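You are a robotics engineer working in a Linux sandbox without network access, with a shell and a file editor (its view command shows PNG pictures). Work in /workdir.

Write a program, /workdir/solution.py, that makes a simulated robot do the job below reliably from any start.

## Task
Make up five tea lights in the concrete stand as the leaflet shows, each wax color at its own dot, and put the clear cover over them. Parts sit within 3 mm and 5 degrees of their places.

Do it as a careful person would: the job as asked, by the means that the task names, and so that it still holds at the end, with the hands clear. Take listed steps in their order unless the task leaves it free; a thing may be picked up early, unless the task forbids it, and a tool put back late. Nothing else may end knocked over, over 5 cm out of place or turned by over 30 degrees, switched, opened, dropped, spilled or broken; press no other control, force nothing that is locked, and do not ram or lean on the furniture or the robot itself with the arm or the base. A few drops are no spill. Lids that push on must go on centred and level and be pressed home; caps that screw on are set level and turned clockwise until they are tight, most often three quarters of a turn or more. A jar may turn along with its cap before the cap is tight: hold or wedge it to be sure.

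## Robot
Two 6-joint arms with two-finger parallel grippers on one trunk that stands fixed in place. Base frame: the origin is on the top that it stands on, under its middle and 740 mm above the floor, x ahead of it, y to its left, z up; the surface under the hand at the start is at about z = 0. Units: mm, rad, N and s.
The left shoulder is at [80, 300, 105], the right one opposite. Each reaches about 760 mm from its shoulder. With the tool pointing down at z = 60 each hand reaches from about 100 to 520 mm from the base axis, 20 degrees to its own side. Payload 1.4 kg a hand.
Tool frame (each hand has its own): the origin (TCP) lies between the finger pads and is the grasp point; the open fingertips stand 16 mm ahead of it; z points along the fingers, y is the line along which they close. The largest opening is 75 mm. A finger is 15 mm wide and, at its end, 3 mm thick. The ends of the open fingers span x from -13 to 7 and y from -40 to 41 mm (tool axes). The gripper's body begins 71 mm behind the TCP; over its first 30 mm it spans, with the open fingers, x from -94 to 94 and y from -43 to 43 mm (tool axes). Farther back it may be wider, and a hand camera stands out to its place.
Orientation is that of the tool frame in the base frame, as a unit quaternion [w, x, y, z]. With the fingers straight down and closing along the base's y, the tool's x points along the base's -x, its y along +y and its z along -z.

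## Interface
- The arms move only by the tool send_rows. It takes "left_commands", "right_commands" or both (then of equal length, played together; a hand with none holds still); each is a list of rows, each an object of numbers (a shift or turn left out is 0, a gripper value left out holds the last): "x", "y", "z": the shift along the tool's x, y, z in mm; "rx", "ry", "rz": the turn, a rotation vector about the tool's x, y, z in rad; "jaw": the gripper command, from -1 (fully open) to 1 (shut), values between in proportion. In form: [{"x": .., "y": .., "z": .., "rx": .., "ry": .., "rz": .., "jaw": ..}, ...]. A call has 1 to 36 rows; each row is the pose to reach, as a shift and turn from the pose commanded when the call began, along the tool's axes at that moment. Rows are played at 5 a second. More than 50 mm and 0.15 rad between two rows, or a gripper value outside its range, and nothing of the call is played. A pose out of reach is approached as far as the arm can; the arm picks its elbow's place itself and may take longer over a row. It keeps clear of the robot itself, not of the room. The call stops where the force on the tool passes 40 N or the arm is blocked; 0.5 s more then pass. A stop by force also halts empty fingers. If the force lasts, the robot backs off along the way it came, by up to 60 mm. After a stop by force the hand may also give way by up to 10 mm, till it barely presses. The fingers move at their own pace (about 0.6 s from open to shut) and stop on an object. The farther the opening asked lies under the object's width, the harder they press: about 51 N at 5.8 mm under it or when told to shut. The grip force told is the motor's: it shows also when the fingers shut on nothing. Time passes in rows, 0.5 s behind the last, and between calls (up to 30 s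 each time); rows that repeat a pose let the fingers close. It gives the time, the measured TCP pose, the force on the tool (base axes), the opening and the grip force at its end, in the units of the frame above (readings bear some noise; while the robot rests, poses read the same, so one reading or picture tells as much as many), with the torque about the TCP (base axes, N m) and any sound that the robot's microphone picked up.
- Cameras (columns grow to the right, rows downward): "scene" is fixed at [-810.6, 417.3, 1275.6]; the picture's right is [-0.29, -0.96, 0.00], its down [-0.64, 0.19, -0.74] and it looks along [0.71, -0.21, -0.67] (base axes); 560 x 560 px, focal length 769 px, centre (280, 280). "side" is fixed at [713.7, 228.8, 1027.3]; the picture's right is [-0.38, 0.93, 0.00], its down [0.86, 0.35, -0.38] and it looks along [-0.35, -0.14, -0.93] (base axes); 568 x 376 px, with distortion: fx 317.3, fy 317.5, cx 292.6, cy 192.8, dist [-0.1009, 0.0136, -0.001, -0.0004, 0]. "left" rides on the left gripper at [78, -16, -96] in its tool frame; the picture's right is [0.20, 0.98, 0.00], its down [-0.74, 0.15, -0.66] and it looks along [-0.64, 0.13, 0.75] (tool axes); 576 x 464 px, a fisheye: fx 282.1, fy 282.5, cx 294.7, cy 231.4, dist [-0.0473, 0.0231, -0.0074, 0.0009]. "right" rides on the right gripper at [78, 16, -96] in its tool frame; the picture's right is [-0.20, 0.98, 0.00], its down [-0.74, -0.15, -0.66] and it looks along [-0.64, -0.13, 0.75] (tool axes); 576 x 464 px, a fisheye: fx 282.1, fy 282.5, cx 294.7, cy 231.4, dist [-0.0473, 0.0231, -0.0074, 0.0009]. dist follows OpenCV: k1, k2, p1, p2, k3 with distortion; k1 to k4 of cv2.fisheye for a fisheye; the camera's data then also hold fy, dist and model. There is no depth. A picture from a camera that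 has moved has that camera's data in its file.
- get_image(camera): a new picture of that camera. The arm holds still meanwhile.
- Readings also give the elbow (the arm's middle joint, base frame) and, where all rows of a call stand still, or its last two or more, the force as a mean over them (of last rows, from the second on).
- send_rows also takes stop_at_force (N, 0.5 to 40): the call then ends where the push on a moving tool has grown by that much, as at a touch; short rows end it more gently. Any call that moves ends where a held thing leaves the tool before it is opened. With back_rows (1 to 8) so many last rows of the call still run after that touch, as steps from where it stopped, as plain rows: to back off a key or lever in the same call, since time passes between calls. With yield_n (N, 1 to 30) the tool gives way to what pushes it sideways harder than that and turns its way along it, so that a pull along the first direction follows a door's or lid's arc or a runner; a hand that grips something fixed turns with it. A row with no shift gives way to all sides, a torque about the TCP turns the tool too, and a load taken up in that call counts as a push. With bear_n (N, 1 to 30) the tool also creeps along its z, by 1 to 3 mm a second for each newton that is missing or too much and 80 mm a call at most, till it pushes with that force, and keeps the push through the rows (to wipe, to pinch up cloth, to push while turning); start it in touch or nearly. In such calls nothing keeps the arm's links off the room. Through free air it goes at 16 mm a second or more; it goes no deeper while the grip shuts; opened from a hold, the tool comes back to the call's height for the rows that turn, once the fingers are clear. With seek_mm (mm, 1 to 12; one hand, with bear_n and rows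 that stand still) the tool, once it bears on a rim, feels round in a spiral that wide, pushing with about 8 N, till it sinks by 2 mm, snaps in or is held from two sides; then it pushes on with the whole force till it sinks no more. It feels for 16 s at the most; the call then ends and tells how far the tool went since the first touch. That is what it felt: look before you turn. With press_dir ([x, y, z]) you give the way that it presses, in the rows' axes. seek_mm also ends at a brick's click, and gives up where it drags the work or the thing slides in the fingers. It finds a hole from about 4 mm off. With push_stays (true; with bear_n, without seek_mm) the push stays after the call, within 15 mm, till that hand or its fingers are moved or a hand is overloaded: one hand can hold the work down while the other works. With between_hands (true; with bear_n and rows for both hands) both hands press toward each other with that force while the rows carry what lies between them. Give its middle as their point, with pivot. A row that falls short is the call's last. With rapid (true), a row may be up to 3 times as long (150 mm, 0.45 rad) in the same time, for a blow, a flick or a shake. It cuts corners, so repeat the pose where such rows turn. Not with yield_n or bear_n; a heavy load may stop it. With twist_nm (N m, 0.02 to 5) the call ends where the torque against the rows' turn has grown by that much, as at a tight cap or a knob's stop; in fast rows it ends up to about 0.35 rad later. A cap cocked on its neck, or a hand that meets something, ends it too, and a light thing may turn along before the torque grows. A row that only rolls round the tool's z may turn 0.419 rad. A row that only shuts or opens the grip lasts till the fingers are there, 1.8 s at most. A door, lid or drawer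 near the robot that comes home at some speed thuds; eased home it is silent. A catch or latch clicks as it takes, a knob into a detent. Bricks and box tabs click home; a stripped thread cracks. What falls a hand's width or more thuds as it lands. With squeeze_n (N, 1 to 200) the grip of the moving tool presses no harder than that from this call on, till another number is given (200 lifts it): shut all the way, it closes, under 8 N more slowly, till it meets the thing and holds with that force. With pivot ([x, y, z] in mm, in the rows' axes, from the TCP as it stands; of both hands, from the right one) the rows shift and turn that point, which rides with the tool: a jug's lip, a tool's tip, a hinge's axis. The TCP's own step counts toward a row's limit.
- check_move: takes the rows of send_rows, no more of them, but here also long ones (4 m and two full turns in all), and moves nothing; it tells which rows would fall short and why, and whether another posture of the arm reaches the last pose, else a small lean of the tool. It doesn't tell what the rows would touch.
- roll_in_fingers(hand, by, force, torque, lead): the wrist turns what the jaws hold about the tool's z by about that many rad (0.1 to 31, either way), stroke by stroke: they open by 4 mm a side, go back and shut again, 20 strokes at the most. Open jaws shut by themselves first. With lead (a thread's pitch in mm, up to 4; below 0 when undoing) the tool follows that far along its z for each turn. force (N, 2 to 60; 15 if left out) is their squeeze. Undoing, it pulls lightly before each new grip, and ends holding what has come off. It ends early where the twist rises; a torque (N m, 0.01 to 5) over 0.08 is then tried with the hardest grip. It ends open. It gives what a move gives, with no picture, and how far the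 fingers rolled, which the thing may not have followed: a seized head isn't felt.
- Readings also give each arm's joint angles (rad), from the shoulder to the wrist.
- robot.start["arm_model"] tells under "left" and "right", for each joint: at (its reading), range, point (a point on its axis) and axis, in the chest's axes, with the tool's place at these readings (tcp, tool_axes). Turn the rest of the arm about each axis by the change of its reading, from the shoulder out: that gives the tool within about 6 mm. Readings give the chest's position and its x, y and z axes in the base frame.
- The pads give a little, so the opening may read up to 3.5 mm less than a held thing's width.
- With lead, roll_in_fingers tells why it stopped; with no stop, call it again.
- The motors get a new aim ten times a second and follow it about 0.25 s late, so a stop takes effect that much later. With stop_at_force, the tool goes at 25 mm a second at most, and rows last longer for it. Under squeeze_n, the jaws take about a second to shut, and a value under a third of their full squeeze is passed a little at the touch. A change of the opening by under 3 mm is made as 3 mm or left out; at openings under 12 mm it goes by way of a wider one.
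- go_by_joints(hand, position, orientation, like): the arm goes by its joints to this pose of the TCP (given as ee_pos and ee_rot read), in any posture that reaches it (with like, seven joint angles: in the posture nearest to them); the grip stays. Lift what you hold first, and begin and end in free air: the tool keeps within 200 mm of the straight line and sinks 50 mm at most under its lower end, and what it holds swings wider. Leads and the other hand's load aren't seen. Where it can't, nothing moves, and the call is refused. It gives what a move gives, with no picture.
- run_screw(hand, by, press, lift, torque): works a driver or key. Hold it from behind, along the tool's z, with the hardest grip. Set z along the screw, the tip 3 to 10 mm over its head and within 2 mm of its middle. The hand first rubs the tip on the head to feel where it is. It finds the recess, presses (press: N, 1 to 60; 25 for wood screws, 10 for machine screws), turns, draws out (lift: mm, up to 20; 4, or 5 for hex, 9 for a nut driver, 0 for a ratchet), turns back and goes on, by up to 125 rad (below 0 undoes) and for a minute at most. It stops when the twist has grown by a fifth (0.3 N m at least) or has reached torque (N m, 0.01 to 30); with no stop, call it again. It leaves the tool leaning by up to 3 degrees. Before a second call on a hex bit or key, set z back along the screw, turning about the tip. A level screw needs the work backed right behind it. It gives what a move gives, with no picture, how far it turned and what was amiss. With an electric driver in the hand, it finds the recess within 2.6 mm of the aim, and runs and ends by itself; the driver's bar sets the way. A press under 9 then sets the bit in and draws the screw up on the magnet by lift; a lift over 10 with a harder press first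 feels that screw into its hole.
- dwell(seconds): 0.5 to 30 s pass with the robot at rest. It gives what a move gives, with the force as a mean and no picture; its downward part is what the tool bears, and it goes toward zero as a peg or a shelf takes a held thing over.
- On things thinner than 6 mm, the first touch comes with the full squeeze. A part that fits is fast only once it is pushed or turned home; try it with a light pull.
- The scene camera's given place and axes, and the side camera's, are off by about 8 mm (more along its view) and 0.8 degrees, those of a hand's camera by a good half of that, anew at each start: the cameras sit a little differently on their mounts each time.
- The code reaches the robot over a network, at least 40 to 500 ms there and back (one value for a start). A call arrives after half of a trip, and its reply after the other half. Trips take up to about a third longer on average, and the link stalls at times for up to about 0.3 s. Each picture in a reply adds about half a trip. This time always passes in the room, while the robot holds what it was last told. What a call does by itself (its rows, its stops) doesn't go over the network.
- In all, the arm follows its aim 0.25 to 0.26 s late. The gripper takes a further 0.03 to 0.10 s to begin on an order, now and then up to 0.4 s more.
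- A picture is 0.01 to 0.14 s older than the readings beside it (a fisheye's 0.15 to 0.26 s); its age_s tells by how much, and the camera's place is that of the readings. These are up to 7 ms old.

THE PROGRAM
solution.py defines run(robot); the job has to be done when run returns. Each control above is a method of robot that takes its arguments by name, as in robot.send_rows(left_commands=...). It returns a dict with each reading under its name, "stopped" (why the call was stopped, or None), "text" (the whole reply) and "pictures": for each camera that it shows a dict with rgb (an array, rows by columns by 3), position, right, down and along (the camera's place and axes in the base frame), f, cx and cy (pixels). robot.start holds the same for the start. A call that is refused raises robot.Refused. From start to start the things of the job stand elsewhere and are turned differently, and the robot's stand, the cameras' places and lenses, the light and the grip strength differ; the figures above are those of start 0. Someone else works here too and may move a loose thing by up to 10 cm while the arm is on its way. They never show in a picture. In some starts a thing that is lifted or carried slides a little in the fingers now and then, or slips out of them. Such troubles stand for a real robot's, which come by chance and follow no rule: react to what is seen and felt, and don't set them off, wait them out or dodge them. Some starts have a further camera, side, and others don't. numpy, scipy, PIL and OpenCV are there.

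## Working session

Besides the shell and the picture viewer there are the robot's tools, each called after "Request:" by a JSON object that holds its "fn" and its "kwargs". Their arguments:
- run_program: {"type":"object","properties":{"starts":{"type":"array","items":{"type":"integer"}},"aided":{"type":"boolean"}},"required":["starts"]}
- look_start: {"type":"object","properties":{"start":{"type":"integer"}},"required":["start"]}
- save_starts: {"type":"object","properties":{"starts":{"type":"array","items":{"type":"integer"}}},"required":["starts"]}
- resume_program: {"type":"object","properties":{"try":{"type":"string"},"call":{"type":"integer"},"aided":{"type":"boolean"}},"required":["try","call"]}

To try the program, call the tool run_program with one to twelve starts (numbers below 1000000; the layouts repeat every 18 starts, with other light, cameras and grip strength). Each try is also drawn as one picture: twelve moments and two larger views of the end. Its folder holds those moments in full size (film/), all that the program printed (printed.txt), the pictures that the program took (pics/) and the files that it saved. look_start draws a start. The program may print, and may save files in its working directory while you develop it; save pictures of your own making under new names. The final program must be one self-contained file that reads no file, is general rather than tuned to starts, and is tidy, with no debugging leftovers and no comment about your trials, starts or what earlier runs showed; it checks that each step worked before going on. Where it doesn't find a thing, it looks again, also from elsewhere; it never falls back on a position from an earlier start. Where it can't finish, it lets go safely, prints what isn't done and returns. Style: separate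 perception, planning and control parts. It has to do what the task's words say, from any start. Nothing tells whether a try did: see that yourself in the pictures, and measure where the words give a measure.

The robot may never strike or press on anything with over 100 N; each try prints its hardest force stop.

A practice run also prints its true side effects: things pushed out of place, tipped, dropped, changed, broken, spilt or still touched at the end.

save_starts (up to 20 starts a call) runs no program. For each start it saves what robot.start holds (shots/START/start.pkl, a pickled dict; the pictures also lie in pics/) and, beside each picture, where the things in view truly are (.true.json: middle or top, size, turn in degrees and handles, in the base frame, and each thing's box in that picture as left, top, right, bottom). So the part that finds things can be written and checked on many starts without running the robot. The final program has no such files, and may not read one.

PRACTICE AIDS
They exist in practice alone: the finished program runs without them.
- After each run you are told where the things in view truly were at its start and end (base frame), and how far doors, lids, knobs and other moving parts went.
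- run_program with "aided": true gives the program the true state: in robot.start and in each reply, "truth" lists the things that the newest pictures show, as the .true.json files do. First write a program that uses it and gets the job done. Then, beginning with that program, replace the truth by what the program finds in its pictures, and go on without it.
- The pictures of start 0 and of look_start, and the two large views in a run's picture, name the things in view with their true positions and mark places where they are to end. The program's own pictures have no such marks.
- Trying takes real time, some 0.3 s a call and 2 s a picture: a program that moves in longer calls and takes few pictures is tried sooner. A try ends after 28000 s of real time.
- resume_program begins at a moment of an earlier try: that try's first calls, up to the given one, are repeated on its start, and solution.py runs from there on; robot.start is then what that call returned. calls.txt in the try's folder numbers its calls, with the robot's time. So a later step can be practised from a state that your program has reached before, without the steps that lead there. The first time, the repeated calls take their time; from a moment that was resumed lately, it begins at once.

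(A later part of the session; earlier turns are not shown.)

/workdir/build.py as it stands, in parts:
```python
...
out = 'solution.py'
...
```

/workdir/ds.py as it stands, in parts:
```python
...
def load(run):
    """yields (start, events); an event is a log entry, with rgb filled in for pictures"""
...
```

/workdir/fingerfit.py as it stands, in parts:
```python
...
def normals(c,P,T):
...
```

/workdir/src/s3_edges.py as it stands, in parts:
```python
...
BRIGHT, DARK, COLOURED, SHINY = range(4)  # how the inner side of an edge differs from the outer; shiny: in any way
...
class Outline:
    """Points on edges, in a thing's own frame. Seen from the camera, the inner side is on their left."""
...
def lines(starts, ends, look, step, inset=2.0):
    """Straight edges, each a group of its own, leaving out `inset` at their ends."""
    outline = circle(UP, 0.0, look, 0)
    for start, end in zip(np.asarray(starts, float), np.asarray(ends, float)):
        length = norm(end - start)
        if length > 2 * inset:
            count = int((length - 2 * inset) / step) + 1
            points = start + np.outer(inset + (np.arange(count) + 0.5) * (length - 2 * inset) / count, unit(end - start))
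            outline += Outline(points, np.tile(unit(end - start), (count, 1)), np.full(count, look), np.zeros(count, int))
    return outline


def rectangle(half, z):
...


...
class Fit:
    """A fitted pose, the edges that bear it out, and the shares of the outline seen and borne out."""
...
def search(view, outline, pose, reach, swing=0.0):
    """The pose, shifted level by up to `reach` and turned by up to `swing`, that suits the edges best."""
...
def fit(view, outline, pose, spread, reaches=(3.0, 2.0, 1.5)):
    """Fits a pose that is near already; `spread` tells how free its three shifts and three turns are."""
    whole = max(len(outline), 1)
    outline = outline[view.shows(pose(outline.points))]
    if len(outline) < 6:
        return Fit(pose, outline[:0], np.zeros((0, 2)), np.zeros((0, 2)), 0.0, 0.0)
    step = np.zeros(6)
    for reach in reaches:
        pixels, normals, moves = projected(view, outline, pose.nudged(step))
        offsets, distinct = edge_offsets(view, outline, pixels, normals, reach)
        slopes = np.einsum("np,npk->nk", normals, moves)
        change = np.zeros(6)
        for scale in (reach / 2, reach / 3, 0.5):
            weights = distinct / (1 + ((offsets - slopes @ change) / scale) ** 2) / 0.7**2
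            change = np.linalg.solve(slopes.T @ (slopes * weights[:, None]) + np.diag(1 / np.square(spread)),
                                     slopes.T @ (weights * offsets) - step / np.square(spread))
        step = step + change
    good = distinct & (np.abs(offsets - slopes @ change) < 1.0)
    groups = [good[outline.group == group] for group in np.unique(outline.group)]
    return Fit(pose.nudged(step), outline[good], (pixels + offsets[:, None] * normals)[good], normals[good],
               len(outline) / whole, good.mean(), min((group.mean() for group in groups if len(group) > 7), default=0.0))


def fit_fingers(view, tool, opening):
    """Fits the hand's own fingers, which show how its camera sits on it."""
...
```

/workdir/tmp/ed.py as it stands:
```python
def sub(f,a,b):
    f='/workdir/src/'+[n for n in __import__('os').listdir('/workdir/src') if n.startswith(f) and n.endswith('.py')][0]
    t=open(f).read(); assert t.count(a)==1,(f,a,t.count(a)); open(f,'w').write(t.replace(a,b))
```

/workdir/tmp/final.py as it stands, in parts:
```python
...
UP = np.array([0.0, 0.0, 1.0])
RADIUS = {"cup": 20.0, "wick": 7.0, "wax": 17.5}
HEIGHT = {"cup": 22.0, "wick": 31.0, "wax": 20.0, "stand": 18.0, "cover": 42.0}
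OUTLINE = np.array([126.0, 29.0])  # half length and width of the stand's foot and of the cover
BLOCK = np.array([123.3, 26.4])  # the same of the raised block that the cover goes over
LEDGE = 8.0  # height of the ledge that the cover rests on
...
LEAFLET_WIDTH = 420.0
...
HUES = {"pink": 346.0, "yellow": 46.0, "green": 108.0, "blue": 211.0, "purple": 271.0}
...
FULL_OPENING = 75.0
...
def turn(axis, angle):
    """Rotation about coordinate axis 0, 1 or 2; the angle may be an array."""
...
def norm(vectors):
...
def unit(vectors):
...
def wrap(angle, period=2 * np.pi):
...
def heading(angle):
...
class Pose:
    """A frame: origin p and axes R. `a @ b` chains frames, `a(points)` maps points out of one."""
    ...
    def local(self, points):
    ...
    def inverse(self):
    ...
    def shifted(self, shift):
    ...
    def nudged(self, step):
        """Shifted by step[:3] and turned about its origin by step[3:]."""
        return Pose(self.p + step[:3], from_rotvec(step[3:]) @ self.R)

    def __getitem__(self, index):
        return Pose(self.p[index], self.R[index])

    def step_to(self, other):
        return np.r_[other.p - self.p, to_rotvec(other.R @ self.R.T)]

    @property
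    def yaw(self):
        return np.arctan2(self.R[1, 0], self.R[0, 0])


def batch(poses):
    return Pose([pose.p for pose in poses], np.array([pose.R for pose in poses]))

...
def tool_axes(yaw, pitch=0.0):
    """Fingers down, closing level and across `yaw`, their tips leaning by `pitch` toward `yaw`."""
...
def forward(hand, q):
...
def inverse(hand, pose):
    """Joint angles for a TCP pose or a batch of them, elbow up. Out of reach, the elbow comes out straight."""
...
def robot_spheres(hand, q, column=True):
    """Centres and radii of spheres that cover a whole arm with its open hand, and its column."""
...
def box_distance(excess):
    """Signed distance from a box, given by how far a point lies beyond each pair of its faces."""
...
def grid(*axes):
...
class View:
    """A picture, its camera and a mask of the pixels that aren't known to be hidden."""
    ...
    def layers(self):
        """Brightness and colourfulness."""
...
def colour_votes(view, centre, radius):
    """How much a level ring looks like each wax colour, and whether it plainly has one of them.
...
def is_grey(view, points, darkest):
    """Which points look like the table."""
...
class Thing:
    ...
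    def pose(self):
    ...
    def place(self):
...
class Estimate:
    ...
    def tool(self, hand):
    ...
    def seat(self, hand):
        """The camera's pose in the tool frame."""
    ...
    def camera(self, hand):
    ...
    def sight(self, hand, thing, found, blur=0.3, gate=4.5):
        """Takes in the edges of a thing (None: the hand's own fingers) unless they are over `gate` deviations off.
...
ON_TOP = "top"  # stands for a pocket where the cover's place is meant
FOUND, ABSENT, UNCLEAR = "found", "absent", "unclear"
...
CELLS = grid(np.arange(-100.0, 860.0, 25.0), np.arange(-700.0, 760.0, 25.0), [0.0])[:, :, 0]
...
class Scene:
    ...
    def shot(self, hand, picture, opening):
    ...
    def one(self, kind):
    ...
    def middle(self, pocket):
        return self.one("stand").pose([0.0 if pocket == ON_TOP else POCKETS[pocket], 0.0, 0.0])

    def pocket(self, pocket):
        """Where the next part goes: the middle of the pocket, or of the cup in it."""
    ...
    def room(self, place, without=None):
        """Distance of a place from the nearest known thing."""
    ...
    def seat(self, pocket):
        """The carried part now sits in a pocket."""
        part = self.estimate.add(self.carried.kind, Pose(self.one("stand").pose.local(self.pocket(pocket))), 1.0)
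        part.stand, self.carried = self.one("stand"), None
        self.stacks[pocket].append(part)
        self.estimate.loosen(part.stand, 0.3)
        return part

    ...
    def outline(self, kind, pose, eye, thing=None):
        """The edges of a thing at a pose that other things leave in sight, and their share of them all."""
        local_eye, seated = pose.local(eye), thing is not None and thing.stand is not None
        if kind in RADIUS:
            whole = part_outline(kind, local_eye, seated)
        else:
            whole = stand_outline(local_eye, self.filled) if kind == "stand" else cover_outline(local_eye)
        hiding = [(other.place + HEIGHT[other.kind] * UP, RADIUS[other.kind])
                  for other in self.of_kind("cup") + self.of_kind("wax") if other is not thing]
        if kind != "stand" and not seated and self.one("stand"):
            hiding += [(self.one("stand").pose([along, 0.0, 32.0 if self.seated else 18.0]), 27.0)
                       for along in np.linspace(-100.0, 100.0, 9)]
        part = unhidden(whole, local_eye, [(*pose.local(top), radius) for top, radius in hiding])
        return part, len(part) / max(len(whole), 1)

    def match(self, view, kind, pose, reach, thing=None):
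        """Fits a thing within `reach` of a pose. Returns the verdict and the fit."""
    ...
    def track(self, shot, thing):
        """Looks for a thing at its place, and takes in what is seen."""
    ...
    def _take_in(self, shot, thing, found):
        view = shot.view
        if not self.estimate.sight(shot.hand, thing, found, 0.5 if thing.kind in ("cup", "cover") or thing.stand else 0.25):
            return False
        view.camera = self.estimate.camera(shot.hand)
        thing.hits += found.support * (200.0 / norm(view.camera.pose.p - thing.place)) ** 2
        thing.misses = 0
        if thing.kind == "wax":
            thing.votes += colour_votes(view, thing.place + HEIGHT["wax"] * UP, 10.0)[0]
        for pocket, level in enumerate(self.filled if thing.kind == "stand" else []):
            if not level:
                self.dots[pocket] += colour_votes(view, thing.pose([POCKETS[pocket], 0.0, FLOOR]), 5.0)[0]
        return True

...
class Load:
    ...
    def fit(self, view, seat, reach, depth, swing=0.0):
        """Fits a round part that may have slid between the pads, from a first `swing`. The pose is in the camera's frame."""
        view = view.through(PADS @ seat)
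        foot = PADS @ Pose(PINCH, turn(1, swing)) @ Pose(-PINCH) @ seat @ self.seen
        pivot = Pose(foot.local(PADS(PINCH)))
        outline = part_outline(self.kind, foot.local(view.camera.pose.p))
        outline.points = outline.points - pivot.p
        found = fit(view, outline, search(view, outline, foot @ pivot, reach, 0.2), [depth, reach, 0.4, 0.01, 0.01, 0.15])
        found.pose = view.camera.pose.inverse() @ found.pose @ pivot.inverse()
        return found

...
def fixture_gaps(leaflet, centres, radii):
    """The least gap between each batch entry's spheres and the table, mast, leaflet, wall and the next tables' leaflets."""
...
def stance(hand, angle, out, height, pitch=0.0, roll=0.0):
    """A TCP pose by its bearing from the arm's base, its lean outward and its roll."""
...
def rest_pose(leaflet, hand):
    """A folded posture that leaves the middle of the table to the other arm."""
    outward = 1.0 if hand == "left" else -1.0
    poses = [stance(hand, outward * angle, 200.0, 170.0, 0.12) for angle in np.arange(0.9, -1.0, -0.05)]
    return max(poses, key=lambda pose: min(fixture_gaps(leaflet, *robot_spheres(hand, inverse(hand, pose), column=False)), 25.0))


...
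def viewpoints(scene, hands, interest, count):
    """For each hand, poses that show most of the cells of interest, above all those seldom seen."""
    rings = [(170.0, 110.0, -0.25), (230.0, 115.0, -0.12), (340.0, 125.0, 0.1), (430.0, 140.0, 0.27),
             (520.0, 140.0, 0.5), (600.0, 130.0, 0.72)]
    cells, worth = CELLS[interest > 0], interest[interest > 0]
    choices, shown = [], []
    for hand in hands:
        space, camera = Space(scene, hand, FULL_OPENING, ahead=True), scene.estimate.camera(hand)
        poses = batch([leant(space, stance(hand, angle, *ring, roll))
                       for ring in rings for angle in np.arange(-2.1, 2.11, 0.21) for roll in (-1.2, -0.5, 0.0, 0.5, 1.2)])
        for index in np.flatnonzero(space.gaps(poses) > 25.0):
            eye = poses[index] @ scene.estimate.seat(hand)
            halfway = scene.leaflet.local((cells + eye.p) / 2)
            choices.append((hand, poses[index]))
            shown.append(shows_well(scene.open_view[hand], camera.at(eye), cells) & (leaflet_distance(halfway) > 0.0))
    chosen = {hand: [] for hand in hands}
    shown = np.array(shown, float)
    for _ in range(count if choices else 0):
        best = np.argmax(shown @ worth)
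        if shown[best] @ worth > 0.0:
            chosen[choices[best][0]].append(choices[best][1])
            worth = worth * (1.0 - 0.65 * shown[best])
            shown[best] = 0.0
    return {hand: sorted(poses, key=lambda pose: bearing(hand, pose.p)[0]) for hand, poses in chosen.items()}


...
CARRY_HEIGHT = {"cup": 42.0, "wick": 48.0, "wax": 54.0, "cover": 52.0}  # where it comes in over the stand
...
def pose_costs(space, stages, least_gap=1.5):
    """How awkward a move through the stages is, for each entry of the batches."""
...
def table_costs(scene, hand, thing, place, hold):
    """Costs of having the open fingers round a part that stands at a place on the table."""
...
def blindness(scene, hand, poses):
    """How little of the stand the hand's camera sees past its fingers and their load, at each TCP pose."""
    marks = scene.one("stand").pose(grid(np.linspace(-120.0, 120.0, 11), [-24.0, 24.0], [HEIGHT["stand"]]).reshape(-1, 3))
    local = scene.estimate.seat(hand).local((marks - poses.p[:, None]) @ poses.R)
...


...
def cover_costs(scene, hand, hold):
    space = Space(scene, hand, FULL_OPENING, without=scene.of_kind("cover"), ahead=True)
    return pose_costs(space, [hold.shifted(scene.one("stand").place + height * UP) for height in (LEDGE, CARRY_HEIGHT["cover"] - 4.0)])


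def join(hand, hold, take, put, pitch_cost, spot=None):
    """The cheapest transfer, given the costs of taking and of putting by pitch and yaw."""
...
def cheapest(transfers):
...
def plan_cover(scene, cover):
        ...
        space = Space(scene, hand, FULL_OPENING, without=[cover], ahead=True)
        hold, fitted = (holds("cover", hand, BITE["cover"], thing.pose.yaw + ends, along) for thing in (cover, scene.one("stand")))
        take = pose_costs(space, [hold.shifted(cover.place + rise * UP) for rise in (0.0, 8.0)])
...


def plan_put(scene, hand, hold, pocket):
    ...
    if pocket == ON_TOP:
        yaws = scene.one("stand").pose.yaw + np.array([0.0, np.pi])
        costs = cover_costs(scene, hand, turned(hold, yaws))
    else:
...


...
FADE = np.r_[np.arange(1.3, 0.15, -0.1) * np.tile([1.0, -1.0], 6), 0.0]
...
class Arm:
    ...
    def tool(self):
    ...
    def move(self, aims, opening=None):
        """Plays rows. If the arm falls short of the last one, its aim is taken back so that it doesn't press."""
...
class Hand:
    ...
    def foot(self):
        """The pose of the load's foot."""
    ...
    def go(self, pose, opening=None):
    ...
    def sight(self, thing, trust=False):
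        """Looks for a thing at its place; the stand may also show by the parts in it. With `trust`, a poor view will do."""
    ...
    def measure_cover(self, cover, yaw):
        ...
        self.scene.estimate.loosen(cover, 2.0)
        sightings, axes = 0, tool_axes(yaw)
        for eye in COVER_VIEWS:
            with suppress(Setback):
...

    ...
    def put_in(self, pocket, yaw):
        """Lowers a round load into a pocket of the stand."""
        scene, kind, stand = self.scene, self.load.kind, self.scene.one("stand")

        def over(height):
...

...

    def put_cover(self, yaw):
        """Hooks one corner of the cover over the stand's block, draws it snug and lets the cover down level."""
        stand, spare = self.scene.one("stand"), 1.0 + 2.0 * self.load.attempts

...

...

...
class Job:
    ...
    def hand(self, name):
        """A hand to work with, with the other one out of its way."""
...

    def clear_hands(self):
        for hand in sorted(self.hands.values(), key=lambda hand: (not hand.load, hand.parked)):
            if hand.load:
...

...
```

```bash
cd /workdir && cat src/s3_find.py; python3 build.py -o tmp/final.py; python3 -m pyflakes tmp/final.py 2>&1 | head; awk 'length>130' tmp/final.py | wc -l; awk 'length>120' tmp/final.py | wc -l
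```

```text
from s3_edges import *  # dev
# ======================================================================================
# Perception, part 3: where in a picture there may be parts
# ======================================================================================


def hue_of(colours):
    """Hue in degrees and saturation."""
    hsv = cv2.cvtColor(np.asarray(colours, np.float32).reshape(-1, 1, 3), cv2.COLOR_RGB2HSV).reshape(np.shape(colours))
    return hsv[..., 0], hsv[..., 1]


def colour_votes(view, centre, radius):
    """How much a level ring looks like each wax colour, and whether it plainly has one of them.

    Shade shifts the hues, so it counts little.
    """
    points = circle(centre, radius, BRIGHT, 16).points
    points = points[view.shows(points)]
    if len(points) < 4:
        return np.zeros(len(HUES)), False
    colours = view.colours(view.camera.project(points), view.balanced)
    hue, saturation = hue_of(colours)
    likeness = (saturation[:, None] > 0.17) * np.exp(-(wrap(hue[:, None] - list(HUES.values()), 360.0) / 25.0) ** 2)
    light = np.minimum(colours.max(-1) / (2.0 * view.table_colour.mean()), 1.0)
    return light**2 @ likeness / 16, (likeness > 0.45).mean(0).max() > 0.7


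def is_grey(view, points, darkest):
    """Which points look like the table."""
    colours = view.colours(view.camera.project(points), view.balanced) / view.table_colour.mean()
    return (np.ptp(colours, axis=-1) < 0.25 * colours.max(-1)) & (colours.min(-1) > darkest) & (colours.max(-1) < 1.7)


def shows_well(view, camera, points):
    """Where small things would be found, by a camera that has the view's clear parts."""
    local = camera.pose.local(points)
    near = (norm(local) < 370.0) & (camera.pose.p[2] > 0.48 * norm(local)) & (local[..., 2] > 0.0)
    return near & (view.colours(camera.pixels(local), view.well_clear) > 0)


def overhead(view, height, step, centre=None, half=330.0):
    """A level grid of points, their pixels, and which of them the view shows from well above."""
    eye = view.camera.pose.p
    centre = eye if centre is None else centre
    points = grid(*(np.arange(-half, half, step, dtype=np.float32) + np.float32(middle) for middle in centre[:2]), [height])[:, :, 0]
    local = view.camera.pose.local(points)
    pixels = view.camera.pixels(local)
    steep = eye[2] - height > 0.36 * norm(local)
    return points, pixels, steep & (local[..., 2] > 1.0) & (view.colours(pixels, view.clear) > 0)


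def peaks(scores, least, apart):
    return (scores > least) & (scores >= cv2.dilate(scores, np.ones((apart, apart), np.uint8)))


def ring_places(view, kind):
    """Places, the likeliest first, where a cup's shiny rim or a wick's bright disc may be.

    Slopes are complex numbers here; squaring them makes rising and falling edges count alike.
    """
    step, height, power, width = (1.6, HEIGHT["cup"], 2, 2.0) if kind == "cup" else (1.1, 0.6, 1, 1.1)
    points, pixels, shown = overhead(view, height, step, half=260 * step)
    brightness = cv2.GaussianBlur(view.colours(pixels, view.layers)[..., 0], (0, 0), 0.75)
    slopes = np.dstack(np.gradient(brightness)) @ np.array([1.0, 1.0j], np.complex64)
    slopes = (-slopes * shown / (np.abs(slopes) + 0.4 + 0.02 * brightness)) ** power
    offsets = grid(*[np.arange(-16, 17) * step] * 2) @ [1.0, 1.0j]
    ring = np.exp(-((np.abs(offsets) - RADIUS[kind] - 0.3) / width) ** 2)
    ring = ring / ring.sum() * np.exp(1.0j * power * np.angle(offsets))
    scores = cv2.filter2D(slopes.real, -1, ring.real) + cv2.filter2D(slopes.imag, -1, ring.imag)
    best = peaks(scores, 0.34 if kind == "cup" else 0.3, 11)
    return points[best][np.argsort(-scores[best])] * [1, 1, 0]


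def wax_places(view):
    """Places of coloured patches that are about as large as a wax blank."""
    hue, saturation = hue_of(cv2.GaussianBlur(view.balanced, (0, 0), 1.0))
    places = []
    for value in HUES.values():
        mask = (np.abs(wrap(hue - value, 360.0)) < 18.0) & (saturation > 0.2) & (view.layers[..., 1] > 14.0) & (view.clear > 0)
        _, _, stats, centres = cv2.connectedComponentsWithStats(mask.astype(np.uint8))
        for area, centre in zip(stats[1:, cv2.CC_STAT_AREA], centres[1:]):
            place = view.camera.on_plane(centre, HEIGHT["wax"] / 2)
            distance = norm(place - view.camera.pose.p)
            if distance < 480.0 and 14.0 < np.sqrt(area / np.pi) * distance / view.camera.focal[0] < 26.0:
                places.append(at_height(place, 0.0))
    return places


def stem_contrast(view, pose):
    """How much a wick's stem stands out from what is beside it, or None where the view can't tell."""
    stem = pose(np.outer(np.arange(6.0, 29.0, 1.5), UP))
    pixels = view.camera.project(stem)
    off_disc = norm(view.camera.on_plane(pixels, pose.p[2]) - pose.p) > RADIUS["wick"] + 2.0
    chosen = off_disc & view.shows(stem)
    if chosen.sum() < 4:
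        return None
    across = unit(pixels[-1] - pixels[0])[::-1] * [-1.0, 1.0]
    width = 1.5 + 2.0 * view.camera.focal[0] / norm(pose.p - view.camera.pose.p)
    offsets = np.arange(-2.0, 2.1, 0.5)[:, None] + [-width, 0.0, width]
    light = view.colours(pixels[chosen] + offsets[..., None, None] * across, view.layers)[..., 0]
    return np.median(light[:, 1] / np.maximum(light[:, 0], light[:, 2]), 1).max() - 1.0


def best_slab(points, evidence, step):
    """Pose and score of the stand-sized rectangle that best stands out in a map of evidence."""
    size = evidence.shape[0]
    inner, outer = (tuple(int(2 * (half + rim) / step) // 2 * 2 + 1 for half in OUTLINE[::-1]) for rim in (-2.0, 14.0))
    best = (-np.inf, None)
    for yaw in np.arange(0.0, 180.0, 3.0):
        turned = cv2.getRotationMatrix2D((size / 2, size / 2), -yaw, 1.0)
        image = cv2.warpAffine(evidence.astype(np.float32), turned, (size, size))
        within, around = (cv2.boxFilter(image, -1, box, normalize=False, borderType=cv2.BORDER_CONSTANT) for box in (inner, outer))
        scores = within / np.prod(inner) - (around - within) / (np.prod(outer) - np.prod(inner))
        _, score, _, cell = cv2.minMaxLoc(scores)
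        if score > best[0]:
            column, row = cv2.invertAffineTransform(turned) @ [*cell, 1.0]
            best = (score, on_table(*(points[0, 0, :2] + step * np.array([row, column])), np.radians(yaw)))
    return best[::-1]


def stand_place(view):
    """The likeliest pose of the pale stand in a view."""
    points, pixels, shown = overhead(view, HEIGHT["stand"] - 2.0, 3.0, half=420.0)
    pale = view.colours(pixels, view.balanced).max(-1) / view.table_colour.mean()
    return best_slab(points, shown * np.clip((pale - 1.45) * 3.0, -1.0, 1.0), 3.0)


def tint_of(colours):
    return np.log(colours[..., 1:].mean(-1) / colours[..., 0])


def cover_top(view, pose):
    """The pose, shifted across and turned, at which the cover's top best shows from right above, and its score.

    The top is a band that is lighter and more blue-green than what lies beside it.
    """
    smooth = cv2.GaussianBlur(view.rgb, (0, 0), 1.2) + 4.0
    layers = np.dstack([tint_of(smooth) / 0.03, np.log(smooth.mean(-1)) / 0.1])
    across, width, choices = np.arange(-45.0, 45.1, 0.5), 102, []
    for yaw in np.arange(-0.06, 0.061, 0.004):
        tried = pose @ on_table(0.0, 0.0, yaw)
        points = tried(grid(np.arange(-110.0, 111.0, 2.0), across, [HEIGHT["cover"]])[:, :, 0])
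        shown = cv2.erode(view.shows(points).astype(np.uint8), np.ones((1, 9), np.uint8))
        rises = 6.0 * gaussian_filter1d(view.colours(view.camera.project(points), layers), 2.0, axis=1, order=1)
        rise = (np.clip(rises, -1.0, 1.0).sum(-1) * shown).sum(0) / np.maximum(shown.sum(0), 30.0)
        scores = rise[:-width] - rise[width:] + np.minimum(rise[:-width], -rise[width:])
        choices.append((tried @ on_table(0.0, across[scores.argmax() + width // 2]), scores.max()))
    return max(choices, key=lambda choice: choice[1])


def cover_place(views, centre, half):
    """The likeliest pose of the cover, by the blue-green tint that it gives the table in several views.

    A place on its footprint has the tint behind it both at the height of its foot and at that of its top.
    """
    total = weight = 0.0
    for view in views:
        smooth, tints = cv2.GaussianBlur(view.raw.astype(np.float32), (0, 0), 1.5), []
        for height in (3.0, HEIGHT["cover"] - 3.0):
            points, pixels, shown = overhead(view, height, 3.0, centre, half)
            colours = view.colours(pixels, smooth) + 4.0
            tint, light = tint_of(colours), colours.mean(-1) / view.table_colour.mean()
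            shown &= (light > 0.5) & (light < 1.8) & (np.ptp(colours, axis=-1) < 0.25 * colours.max(-1))
            tints.append(np.where(shown, np.clip((tint - np.median(tint[shown] if shown.any() else 0.0)) / 0.04, -0.5, 1.0), np.inf))
        least = np.minimum(*tints)
        sure = np.where(np.isfinite(np.maximum(*tints)) | (least < 0.3), 1.0, 0.3 * np.isfinite(least))
        nearness = sure * (200.0 / norm(points - view.camera.pose.p)) ** 2
        total, weight = total + nearness * np.minimum(least, 1.0), weight + nearness
    return best_slab(points, total / (weight + 0.1), 3.0) if views else (None, 0.0)
tmp/final.py 2507 lines
python3.13: No module named pyflakes
8
53
```

```bash
cd /workdir/tmp && python3 - <<'E'
from ed import sub
sub('s5_sc','''    @property
    def filled(self):''','''    @property
    def stand(self):
        """The stand where it was last seen."""
        return next(thing for thing in self.things if thing.kind == "stand")

    @property
    def filled(self):''')
sub('s5_sc','''        return self.one("stand").pose([0.0 if pocket == ON_TOP''','''        return self.stand.pose([0.0 if pocket == ON_TOP''')
sub('s5_sc','''Pose(self.one("stand").pose.local(self.pocket(pocket))), 1.0)
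        part.stand, self.carried = self.one("stand"), None''','''Pose(self.stand.pose.local(self.pocket(pocket))), 1.0)
        part.stand, self.carried = self.stand, None''')
sub('s5_sc','''            hiding += [(self.one("stand").pose([along''','''            hiding += [(self.stand.pose([along''')
sub('s6_tr','''    marks = scene.one("stand").pose(''','''    marks = scene.stand.pose(''')
sub('s6_tr','''hold.shifted(scene.one("stand").place + height''','''hold.shifted(scene.stand.place + height''')
sub('s6_tr','''(cover, scene.one("stand")))''','''(cover, scene.stand))''')
sub('s6_tr','''yaws = scene.one("stand").pose.yaw''','''yaws = scene.stand.pose.yaw''')
sub('s8_','''self.load.kind, self.scene.one("stand")
''','''self.load.kind, self.scene.stand
''')
sub('s8_','''stand, spare = self.scene.one("stand"),''','''stand, spare = self.scene.stand,''')
E
cd .. && python3 build.py -o tmp/final.py && awk 'length>130 {print FILENAME": "$0}' src/*.py; grep -n 'one("stand")' src/*.py | cut -c1-150
```

```text
tmp/final.py 2512 lines
src/s3_find.py:     points = grid(*(np.arange(-half, half, step, dtype=np.float32) + np.float32(middle) for middle in centre[:2]), [height])[:, :, 0]
src/s3_find.py:         within, around = (cv2.boxFilter(image, -1, box, normalize=False, borderType=cv2.BORDER_CONSTANT) for box in (inner, outer))
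src/s3_find.py:             tints.append(np.where(shown, np.clip((tint - np.median(tint[shown] if shown.any() else 0.0)) / 0.04, -0.5, 1.0), np.inf))
src/s5_scene.py:                 distances.append(norm(local) - RADIUS[thing.kind] if thing.kind in RADIUS else box_distance(np.abs(local) - OUTLINE))
src/s6_transfers.py:     pitch, yaw, roll = grid(np.radians(np.arange(30.0, 67.0, 2.0)), toward + np.linspace(-0.3, 0.3, 7), [-1.0, 1.0]).reshape(-1, 3).T
src/s8_hand.py: COVER_VIEWS = [(-175.0, 65.0, 170.0), (-175.0, -65.0, 170.0), (-155.0, 80.0, 150.0), (-155.0, -80.0, 150.0)]  # the camera's places
src/s5_scene.py:191:        if kind != "stand" and not seated and self.one("stand"):
src/s5_scene.py:340:        if self.one("stand"):
src/s5_scene.py:350:            if self.lacking(kind) > 0 and (kind == "stand" or self.one("stand")):
src/s5_scene.py:380:        if len(shots) > 15 and self.one("stand"):
src/s8_hand.py:269:        over = self.scene.one("stand") and norm((self.foot.p - self.scene.middle(pocket))[:2]) < 12.0
src/s8_hand.py:280:            seen = part in self.look() and self.scene.one("stand")
src/s9_job.py:55:        stand = scene.one("stand")
src/s9_job.py:75:        for pocket in scene.pockets_for(scene.carried) if scene.one("stand") else []:
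```

```bash
cd /workdir && awk 'length>120 {print substr(FILENAME,5,5)":"FNR":"length": "$0}' src/*.py
```

```text
s1_ge:260:121:     section = np.max([(local - foot) @ front, (local - rear) @ back, local[..., 2] - top[2], foot[1] - local[..., 1]], 0)
s2_pi:75:125:         body = [[-90, -52, -54], [-90, 52, -54], [8, 70, -58], [20, 90, -110], [30, 0, -190], [20, -90, -110], [8, -70, -58]]
s2_pi:159:125:         places = grid(np.arange(150.0, 900.0, 30.0), np.arange(-690.0, 700.0, 30.0), np.arange(0.0, 6.2, 0.2)).reshape(-1, 3)
s3_ed:30:126:     return Outline(centre + radius * heading(angles), heading(angles + np.pi / 2), np.full(count, look), np.zeros(count, int))
s3_ed:40:121:             points = start + np.outer(inset + (np.arange(count) + 0.5) * (length - 2 * inset) / count, unit(end - start))
s3_ed:41:122:             outline += Outline(points, np.tile(unit(end - start), (count, 1)), np.full(count, look), np.zeros(count, int))
s3_ed:62:128:     crossings = outline.points + (eye - outline.points) * (centre[2] - outline.points[:, 2:]) / (eye[2] - outline.points[:, 2:])
s3_ed:87:122:     block, ledge, foot = rectangle(BLOCK, HEIGHT["stand"]), rectangle(OUTLINE - 0.3, LEDGE - 0.3), rectangle(OUTLINE, 0.3)
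s3_ed:97:121:             outline += lines([block[k - 1]], [block[k]], BRIGHT, step) + lines([foot[k - 1]], [foot[k]], SHINY, 2 * step)
s3_ed:110:122:     near = [k for k in range(4) if (eye - top[k]) @ unit(np.cross(top[k] - top[k - 1], UP)) > 0.12 * (eye[2] - top[k, 2])]
s3_ed:170:125:     """How far along each normal the strongest fitting edge (of shiny things, the outermost) lies, and which are distinct."""
s3_ed:178:128:     crests = (inner >= np.maximum(strength[:, :-2], strength[:, 2:])) & (inner > np.maximum(least, 0.3 * inner.max(1))[:, None])
s3_ed:207:121:                len(outline) / whole, good.mean(), min((group.mean() for group in groups if len(group) > 7), default=0.0))
s3_fi:46:133:     points = grid(*(np.arange(-half, half, step, dtype=np.float32) + np.float32(middle) for middle in centre[:2]), [height])[:, :, 0]
s3_fi:80:127:         mask = (np.abs(wrap(hue - value, 360.0)) < 18.0) & (saturation > 0.2) & (view.layers[..., 1] > 14.0) & (view.clear > 0)
s3_fi:113:131:         within, around = (cv2.boxFilter(image, -1, box, normalize=False, borderType=cv2.BORDER_CONSTANT) for box in (inner, outer))
s3_fi:165:133:             tints.append(np.where(shown, np.clip((tint - np.median(tint[shown] if shown.any() else 0.0)) / 0.04, -0.5, 1.0), np.inf))
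s4_es:10:129: USUAL_ERRORS = DEGREE * np.r_[0.0, 0.35, -0.55, 0.0, 0.0, 0.0, 0.04, 0.15, 0.63, 0.7, 0.12, 0.0, 0.0, 0.0, 0.0, -1.0, [0.0] * 12]
s5_sc:10:123: WIDEST = {"cup": 18.0, "wick": 20.0, "wax": 45.0, "stand": 36.0, "cover": 20.0}  # how far off a thing is still known again
s5_sc:32:125:         self.stacks = {pocket: [] for pocket in [*range(len(POCKETS)), ON_TOP]}  # the parts in the stand, from the bottom up
s5_sc:38:121:             estimate.sight(hand, None, fit_fingers(View(picture, estimate.camera(hand)), tool, start[hand + "_opening"]))
s5_sc:126:124:             pockets = [pockets[k] for row, k in zip(*linear_sum_assignment(-likeness)) if row == 0 and likeness[0, k] > 0.3]
s5_sc:132:122:         cylinders = [(*(thing.place + HEIGHT[thing.kind] * UP), 2.5 if thing.kind == "wick" else RADIUS[thing.kind] + 0.6)
s5_sc:134:129:         return np.reshape(cylinders, (-1, 4)), [(thing.pose, HEIGHT[thing.kind]) for thing in things if thing.kind not in RADIUS]
s5_sc:142:133:                 distances.append(norm(local) - RADIUS[thing.kind] if thing.kind in RADIUS else box_distance(np.abs(local) - OUTLINE))
s5_sc:148:126:         return [place for place in CELLS[bare] if place[0] > 120.0 and all(bearing(hand, place)[1] > 170.0 for hand in HANDS)]
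s5_sc:202:122:         if distance > (240.0 if pose.p[2] and kind in RADIUS else 380.0 if kind == "wick" else 480.0) or not steep_enough:
s5_sc:204:125:         least = 0.45 if kind in RADIUS and thing else 0.55 if kind in RADIUS else 0.14 if thing and distance < 220.0 else 0.3
s5_sc:245:128:             if colour_votes(view, top, 10.0)[1] != (kind == "wax") or is_grey(view, around, 0.3).mean() < 0.4 * (kind == "cup"):
s5_sc:280:124:         if not self.estimate.sight(shot.hand, thing, found, 0.5 if thing.kind in ("cup", "cover") or thing.stand else 0.25):
s5_sc:313:125:             verdict, found = self.match(view, kind, pose, 14.0) if score > (0.5 if self.seated else 0.7) else (UNCLEAR, None)
s5_sc:339:127:         verdicts = {thing: self.track(shot, thing) for thing in sorted(self.things, key=lambda thing: order.index(thing.kind))}
s5_si:21:125:         """Fits a round part that may have slid between the pads, from a first `swing`. The pose is in the camera's frame."""
s5_si:27:122:         found = fit(view, outline, search(view, outline, foot @ pivot, reach, 0.2), [depth, reach, 0.4, 0.01, 0.01, 0.15])
s6_pl:23:124:     """The least gap between each batch entry's spheres and the table, mast, leaflet, wall and the next tables' leaflets."""
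s6_pl:42:129:     return max(poses, key=lambda pose: min(fixture_gaps(leaflet, *robot_spheres(hand, inverse(hand, pose), column=False)), 25.0))
s6_pl:92:129:         centres, radii = np.concatenate([column, shoulder[:, None], arm[:, :8]], 1), np.r_[52.0, 61.0, 45.0, arm_radii[:8] - 3.0]
s6_pl:183:123:                        for ring in rings for angle in np.arange(-2.1, 2.11, 0.21) for roll in (-1.2, -0.5, 0.0, 0.5, 1.2)])
s6_tr:43:133:     pitch, yaw, roll = grid(np.radians(np.arange(30.0, 67.0, 2.0)), toward + np.linspace(-0.3, 0.3, 7), [-1.0, 1.0]).reshape(-1, 3).T
s6_tr:138:128:     return pose_costs(space, [hold.shifted(scene.stand.place + height * UP) for height in (LEDGE, CARRY_HEIGHT["cover"] - 4.0)])
s6_tr:182:121:             first = cheapest([join(hand, deep[hand], take, table_costs(scene, hand, thing, spot, deep[hand]), 1.0, spot),
s6_tr:194:124:         hold, fitted = (holds("cover", hand, BITE["cover"], thing.pose.yaw + ends, along) for thing in (cover, scene.stand))
s6_tr:196:130:         take += repeat_costs(hand, cover, hold) + 0.06 * abs(along) + 0.3 * np.maximum(100.0 - eye_height(scene, hand, hold), 0.0)
s7_co:11:126: PACE = np.array([45.0, 45.0, 45.0, 0.14, 0.14, 0.14, 0.15, 0.2])  # the most in a row, for the TCP, the shoulder and the elbow
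s7_co:37:122:     way = [pose.nudged(k / 8 * pose.step_to(then)) for pose, then in itertools.pairwise(way) for k in range(8)] + way[-1:]
s7_co:130:125:         self.move(lead + [forward(self.hand, inverse(self.hand, aim) + share * amplitudes) for aim, share in zip(way, FADE)])
s8_ha:12:131: COVER_VIEWS = [(-175.0, 65.0, 170.0), (-175.0, -65.0, 170.0), (-155.0, 80.0, 150.0), (-155.0, -80.0, 150.0)]  # the camera's places
s8_ha:63:130:         """Draws the fingers back and up, or their load straight up, above all things. Close to its base the arm edges outward."""
s8_ha:95:124:         """Looks for a thing at its place; the stand may also show by the parts in it. With `trust`, a poor view will do."""
s8_ha:176:130:                 self.go(Pose(cover.place + turn(2, yaw) @ eye - axes @ self.scene.estimate.seat(self.name).p, axes), FULL_OPENING)
s9_jo:59:122:         thing, pocket = min(choices, key=lambda choice: (self.tries[choice[0]] // 2, norm(choice[0].place - stand.place)))
s9_jo:132:125:         if not self.persist(self.clear_hands, lambda: all(hand.parked and not hand.load for hand in self.hands.values()), 3):
```

```bash
cd /workdir && mkdir -p bak/c17pre && cp src/*.py bak/c17pre/ && cd tmp && python3 - <<'E'
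from ed import sub
sub('s1_','''    section = np.max([(local - foot) @ front, (local - rear) @ back, local[..., 2] - top[2], foot[1] - local[..., 1]], 0)
    return box_distance(np.stack([np.abs(local[..., 0]) - LEAFLET_WIDTH / 2, section], -1))''','''    beyond = [(local - foot) @ front, (local - rear) @ back, local[..., 2] - top[2], foot[1] - local[..., 1]]
    return box_distance(np.stack([np.abs(local[..., 0]) - LEAFLET_WIDTH / 2, np.max(beyond, 0)], -1))''')
sub('s2_','''[20, 90, -110], [30, 0, -190], [20, -90, -110]''','''[20, 90, -110], [30, 0, -190],
                [20, -90, -110]''')
sub('s2_','''np.arange(0.0, 6.2, 0.2)).reshape(-1, 3)
''','''np.arange(0.0, 6.2, 0.2))
        places = places.reshape(-1, 3)
''')
sub('s3_ed','''    return Outline(centre + radius * heading(angles), heading(angles + np.pi / 2), np.full(count, look), np.zeros(count, int))''',
'''    points, tangents = centre + radius * heading(angles), heading(angles + np.pi / 2)
    return Outline(points, tangents, np.full(count, look), np.zeros(count, int))''')
sub('s3_ed','''        length = norm(end - start)
''','''        length, along = norm(end - start), unit(end - start)
''')
sub('s3_ed','''/ count, unit(end - start))
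            outline += Outline(points, np.tile(unit(end - start), (count, 1))''','''/ count, along)
            outline += Outline(points, np.tile(along, (count, 1))''')
sub('s3_ed','''    crossings = outline.points + (eye - outline.points) * (centre[2] - outline.points[:, 2:]) / (eye[2] - outline.points[:, 2:])
''','''    points = outline.points
    crossings = points + (eye - points) * (centre[2] - points[:, 2:]) / (eye[2] - points[:, 2:])
''')
sub('s3_ed','''    block, ledge, foot = rectangle(BLOCK, HEIGHT["stand"]), rectangle(OUTLINE - 0.3, LEDGE - 0.3), rectangle(OUTLINE, 0.3)
''','''    block, foot = rectangle(BLOCK, HEIGHT["stand"]), rectangle(OUTLINE, 0.3)
    ledge = rectangle(OUTLINE - 0.3, LEDGE - 0.3)
''')
sub('s3_ed','''BRIGHT, step) + lines([foot[k - 1]], [foot[k]], SHINY, 2 * step)''','''BRIGHT, step)
            outline += lines([foot[k - 1]], [foot[k]], SHINY, 2 * step)''')
sub('s3_ed','''    near = [k for k in range(4) if (eye - top[k]) @ unit(np.cross(top[k] - top[k - 1], UP)) > 0.12 * (eye[2] - top[k, 2])]
    outline = lines(np.roll(top, 1, 0)[near], top[near], BRIGHT, 3.0, 4.0)''','''    starts = np.roll(top, 1, 0)
    near = ((eye - top) * unit(np.cross(top - starts, UP))).sum(1) > 0.12 * (eye[2] - HEIGHT["cover"])
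    outline = lines(starts[near], top[near], BRIGHT, 3.0, 4.0)''')
sub('s3_ed','''"""How far along each normal the strongest fitting edge (of shiny things, the outermost) lies, and which are distinct."""''','''"""How far along each normal the best edge (of shiny things, the outermost) lies, and which are distinct."""''')
sub('s3_ed','''    crests = (inner >= np.maximum(strength[:, :-2], strength[:, 2:])) & (inner > np.maximum(least, 0.3 * inner.max(1))[:, None])
''','''    strong = inner > np.maximum(least, 0.3 * inner.max(1))[:, None]
    crests = strong & (inner >= np.maximum(strength[:, :-2], strength[:, 2:]))
''')
sub('s3_ed','''    return Fit(pose.nudged(step), outline[good], (pixels + offsets[:, None] * normals)[good], normals[good],
               len(outline) / whole, good.mean(), min((group.mean() for group in groups if len(group) > 7), default=0.0))''','''    weakest = min((group.mean() for group in groups if len(group) > 7), default=0.0)
    return Fit(pose.nudged(step), outline[good], (pixels + offsets[:, None] * normals)[good], normals[good],
               len(outline) / whole, good.mean(), weakest)''')
sub('s3_fi','''    points = grid(*(np.arange(-half, half, step, dtype=np.float32) + np.float32(middle) for middle in centre[:2]), [height])[:, :, 0]
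''','''    steps = np.arange(-half, half, step, dtype=np.float32)
    points = grid(steps + np.float32(centre[0]), steps + np.float32(centre[1]), [height])[:, :, 0]
''')
sub('s3_fi','''    places = []
    for value in HUES.values():
        mask = (np.abs(wrap(hue - value, 360.0)) < 18.0) & (saturation > 0.2) & (view.layers[..., 1] > 14.0) & (view.clear > 0)
''','''    coloured = (saturation > 0.2) & (view.layers[..., 1] > 14.0) & (view.clear > 0)
    places = []
    for value in HUES.values():
        mask = coloured & (np.abs(wrap(hue - value, 360.0)) < 18.0)
''')
sub('s3_fi','''borderType=cv2.BORDER_CONSTANT) for box in''','''borderType=cv2.BORDER_CONSTANT)
                          for box in''')
sub('s3_fi','''            tints.append(np.where(shown, np.clip((tint - np.median(tint[shown] if shown.any() else 0.0)) / 0.04, -0.5, 1.0), np.inf))
''','''            usual = np.median(tint[shown]) if shown.any() else 0.0
            tints.append(np.where(shown, np.clip((tint - usual) / 0.04, -0.5, 1.0), np.inf))
''')
sub('s4_','''0.63, 0.7, 0.12, 0.0, 0.0, 0.0, 0.0, -1.0, [0.0] * 12]''','''0.63, 0.7, 0.12,
                              0.0, 0.0, 0.0, 0.0, -1.0, [0.0] * 12]''')
sub('s5_sc','''# how far off a thing is still known again''','''# how far off each is known again''')
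sub('s5_sc','''# the parts in the stand, from the bottom up''','''# what is in the stand, bottom first''')
sub('s5_sc','''            estimate.sight(hand, None, fit_fingers(View(picture, estimate.camera(hand)), tool, start[hand + "_opening"]))
''','''            fingers = fit_fingers(View(picture, estimate.camera(hand)), tool, start[hand + "_opening"])
            estimate.sight(hand, None, fingers)
''')
sub('s5_sc','''            pockets = [pockets[k] for row, k in zip(*linear_sum_assignment(-likeness)) if row == 0 and likeness[0, k] > 0.3]
''','''            pairs = zip(*linear_sum_assignment(-likeness))
            pockets = [pockets[k] for row, k in pairs if row == 0 and likeness[0, k] > 0.3]
''')
sub('s5_sc','''        cylinders = [(*(thing.place + HEIGHT[thing.kind] * UP), 2.5 if thing.kind == "wick" else RADIUS[thing.kind] + 0.6)
                     for thing in things if thing.kind in RADIUS]
        return np.reshape(cylinders, (-1, 4)), [(thing.pose, HEIGHT[thing.kind]) for thing in things if thing.kind not in RADIUS]
''','''        girth = {"cup": RADIUS["cup"] + 0.6, "wick": 2.5, "wax": RADIUS["wax"] + 0.6}
        cylinders = [(*(thing.place + HEIGHT[thing.kind] * UP), girth[thing.kind])
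                     for thing in things if thing.kind in RADIUS]
        boxes = [(thing.pose, HEIGHT[thing.kind]) for thing in things if thing.kind not in RADIUS]
        return np.reshape(cylinders, (-1, 4)), boxes
''')
sub('s5_sc','''RADIUS[thing.kind] if thing.kind in RADIUS else box_distance(np.abs(local) - OUTLINE))''','''RADIUS[thing.kind] if thing.kind in RADIUS
                                 else box_distance(np.abs(local) - OUTLINE))''')
sub('s5_sc','''for place in CELLS[bare] if place[0] > 120.0''','''for place in CELLS[bare]
                if place[0] > 120.0''')
sub('s5_sc','''        if distance > (240.0 if pose.p[2] and kind in RADIUS else 380.0 if kind == "wick" else 480.0) or not steep_enough:
            return UNCLEAR, None
        least = 0.45 if kind in RADIUS and thing else 0.55 if kind in RADIUS else 0.14 if thing and distance < 220.0 else 0.3
''','''        farthest = 240.0 if pose.p[2] and kind in RADIUS else 380.0 if kind == "wick" else 480.0
        if distance > farthest or not steep_enough:
            return UNCLEAR, None
        if kind in RADIUS:
            least = 0.45 if thing else 0.55
        else:
            least = 0.14 if thing and distance < 220.0 else 0.3
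''')
sub('s5_sc','''            if colour_votes(view, top, 10.0)[1] != (kind == "wax") or is_grey(view, around, 0.3).mean() < 0.4 * (kind == "cup"):
''','''            coloured, on_grey = colour_votes(view, top, 10.0)[1], is_grey(view, around, 0.3).mean() >= 0.4
            if coloured != (kind == "wax") or (kind == "cup" and not on_grey):
''')
sub('s5_sc','''        view = shot.view
        if not self.estimate.sight(shot.hand, thing, found, 0.5 if thing.kind in ("cup", "cover") or thing.stand else 0.25):
''','''        view, blur = shot.view, 0.5 if thing.kind in ("cup", "cover") or thing.stand else 0.25
        if not self.estimate.sight(shot.hand, thing, found, blur):
''')
sub('s5_sc','''            verdict, found = self.match(view, kind, pose, 14.0) if score > (0.5 if self.seated else 0.7) else (UNCLEAR, None)
''','''            likely = score > (0.5 if self.seated else 0.7)
            verdict, found = self.match(view, kind, pose, 14.0) if likely else (UNCLEAR, None)
''')
sub('s5_sc','''        verdicts = {thing: self.track(shot, thing) for thing in sorted(self.things, key=lambda thing: order.index(thing.kind))}
''','''        verdicts = {thing: self.track(shot, thing) for kind in order for thing in self.things if thing.kind == kind}
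''')
sub('s5_si','''"""Fits a round part that may have slid between the pads, from a first `swing`. The pose is in the camera's frame."""''','''"""Fits a round part that may have slid between the pads, and swung. The fit is in the camera's frame."""''')
sub('s5_si','''        found = fit(view, outline, search(view, outline, foot @ pivot, reach, 0.2), [depth, reach, 0.4, 0.01, 0.01, 0.15])
''','''        near = search(view, outline, foot @ pivot, reach, 0.2)
        found = fit(view, outline, near, [depth, reach, 0.4, 0.01, 0.01, 0.15])
''')
sub('s6_pl','''and the table, mast, leaflet, wall and the next tables' leaflets."""''','''and the table, mast, wall and all tables' leaflets."""''')
sub('s6_pl','''    outward = 1.0 if hand == "left" else -1.0
    poses = [stance(hand, outward * angle, 200.0, 170.0, 0.12) for angle in np.arange(0.9, -1.0, -0.05)]
    return max(poses, key=lambda pose: min(fixture_gaps(leaflet, *robot_spheres(hand, inverse(hand, pose), column=False)), 25.0))
''','''    def room(pose):
        return min(fixture_gaps(leaflet, *robot_spheres(hand, inverse(hand, pose), column=False)), 25.0)

    outward = 1.0 if hand == "left" else -1.0
    return max((stance(hand, outward * angle, 200.0, 170.0, 0.12) for angle in np.arange(0.9, -1.0, -0.05)), key=room)
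''')
sub('s6_pl','''        centres, radii = np.concatenate([column, shoulder[:, None], arm[:, :8]], 1), np.r_[52.0, 61.0, 45.0, arm_radii[:8] - 3.0]
''','''        centres = np.concatenate([column, shoulder[:, None], arm[:, :8]], 1)
        radii = np.r_[52.0, 61.0, 45.0, arm_radii[:8] - 3.0]
''')
sub('s6_pl','''stance(hand, angle, *ring, roll))
                       for ring in rings for angle''','''stance(hand, angle, *ring, roll)) for ring in rings
                       for angle''')
sub('s6_tr','''    pitch, yaw, roll = grid(np.radians(np.arange(30.0, 67.0, 2.0)), toward + np.linspace(-0.3, 0.3, 7), [-1.0, 1.0]).reshape(-1, 3).T
''','''    choices = grid(np.radians(np.arange(30.0, 67.0, 2.0)), toward + np.linspace(-0.3, 0.3, 7), [-1.0, 1.0])
    pitch, yaw, roll = choices.reshape(-1, 3).T
''')
sub('s6_tr','''    return pose_costs(space, [hold.shifted(scene.stand.place + height * UP) for height in (LEDGE, CARRY_HEIGHT["cover"] - 4.0)])
''','''    heights = (LEDGE, CARRY_HEIGHT["cover"] - 4.0)
    return pose_costs(space, [hold.shifted(scene.stand.place + height * UP) for height in heights])
''')
sub('s6_tr','''            first = cheapest([join(hand, deep[hand], take, table_costs(scene, hand, thing, spot, deep[hand]), 1.0, spot),
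''','''            put = table_costs(scene, hand, thing, spot, deep[hand])
            first = cheapest([join(hand, deep[hand], take, put, 1.0, spot),
''')
sub('s6_tr','''thing.pose.yaw + ends, along) for thing in (cover, scene.stand))''','''thing.pose.yaw + ends, along)
                        for thing in (cover, scene.stand))''')
sub('s6_tr','''0.06 * abs(along) + 0.3 * np.maximum(100.0''','''0.06 * abs(along)
        take += 0.3 * np.maximum(100.0''')
sub('s7_','''# the most in a row, for the TCP, the shoulder and the elbow''','''# the most in a row: TCP, shoulder, elbow''')
sub('s7_','''    way = [pose.nudged(k / 8 * pose.step_to(then)) for pose, then in itertools.pairwise(way) for k in range(8)] + way[-1:]
''','''    between = [pose.nudged(k / 8 * pose.step_to(then)) for pose, then in itertools.pairwise(way) for k in range(8)]
    way = between + way[-1:]
''')
sub('s7_','''        self.move(lead + [forward(self.hand, inverse(self.hand, aim) + share * amplitudes) for aim, share in zip(way, FADE)])
''','''        shaken = [forward(self.hand, inverse(self.hand, aim) + share * amplitudes) for aim, share in zip(way, FADE)]
        self.move(lead + shaken)
''')
sub('s8_','''COVER_VIEWS = [(-175.0, 65.0, 170.0), (-175.0, -65.0, 170.0), (-155.0, 80.0, 150.0), (-155.0, -80.0, 150.0)]  # the camera's places
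''','''COVER_VIEWS = [(-175.0, 65.0, 170.0), (-175.0, -65.0, 170.0),
               (-155.0, 80.0, 150.0), (-155.0, -80.0, 150.0)]  # the camera's places, from the cover
''')
sub('s8_','''"""Draws the fingers back and up, or their load straight up, above all things. Close to its base the arm edges outward."""''','''"""Draws the fingers back, or their load straight up, above all things. Near its base the arm edges out."""''')
sub('s8_','''"""Looks for a thing at its place; the stand may also show by the parts in it. With `trust`, a poor view will do."""''','''"""Looks for a thing at its place; the stand may show by the parts in it. With `trust`, a poor view will do."""''')
sub('s8_','''        sightings, axes = 0, tool_axes(yaw)
''','''        sightings, tool = 0, Pose(R=tool_axes(yaw)) @ Pose(-self.scene.estimate.seat(self.name).p)
''')
sub('s8_','''self.go(Pose(cover.place + turn(2, yaw) @ eye - axes @ self.scene.estimate.seat(self.name).p, axes), FULL_OPENING)''','''self.go(tool.shifted(cover.place + turn(2, yaw) @ eye), FULL_OPENING)''')
sub('s9_','''        thing, pocket = min(choices, key=lambda choice: (self.tries[choice[0]] // 2, norm(choice[0].place - stand.place)))
''','''        thing, pocket = min(choices, key=lambda pair: (self.tries[pair[0]] // 2, norm(pair[0].place - stand.place)))
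''')
sub('s9_','''    def clear_hands(self):
''','''    def at_rest(self):
        return all(hand.parked and not hand.load for hand in self.hands.values())

    def clear_hands(self):
''')
sub('s9_','''lambda: all(hand.parked and not hand.load for hand in self.hands.values()), 3):''','''self.at_rest, 3):''')
E
cd .. && awk 'length>120 {print substr(FILENAME,5,5)":"FNR":"length": "$0}' src/*.py; python3 build.py exp/dev.py && python3 -c "import solution"; python3 tmp/r2.py 7 11 | cut -c1-250; grep -n "Outline.__add__\|def __add__" -A3 src/s3_edges.py | head -5
```

```text
solution.py 2591 lines
7 |l3/0.2 l3/0.3 l3/0.2 l3/0.4 l40/7.3F425,450 |l3/0.2 l9/1.5 l3/0.0 l3/0.1 l3/0.2 |l3/0.2 l3/0.2 l3/0.2 l3/0.3 r6/1.5 10
11 |r3/0.3 l9/1.3 r36/3.3R150,75 r58/9.2F150,75 l48/8.2F125,50 |r6/1.6 r3/0.2 r3/0.1 l45/7.7R250,50 r45/7.1R150,75 |r6/2.3 l30/4.8 r3/0.2 l3/0.5 r3/0.2 cover r3/0.4 21
17:    def __add__(self, other):
18-        return Outline(np.vstack([self.points, other.points]), np.vstack([self.tangents, other.tangents]),
19-                       np.r_[self.look, other.look], np.r_[self.group, other.group + self.group.max(initial=0) + 1])
20-
```

```bash
cd /workdir && mkdir -p bak/c17 && cp src/*.py bak/c17/
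```

```text
(no output)
```

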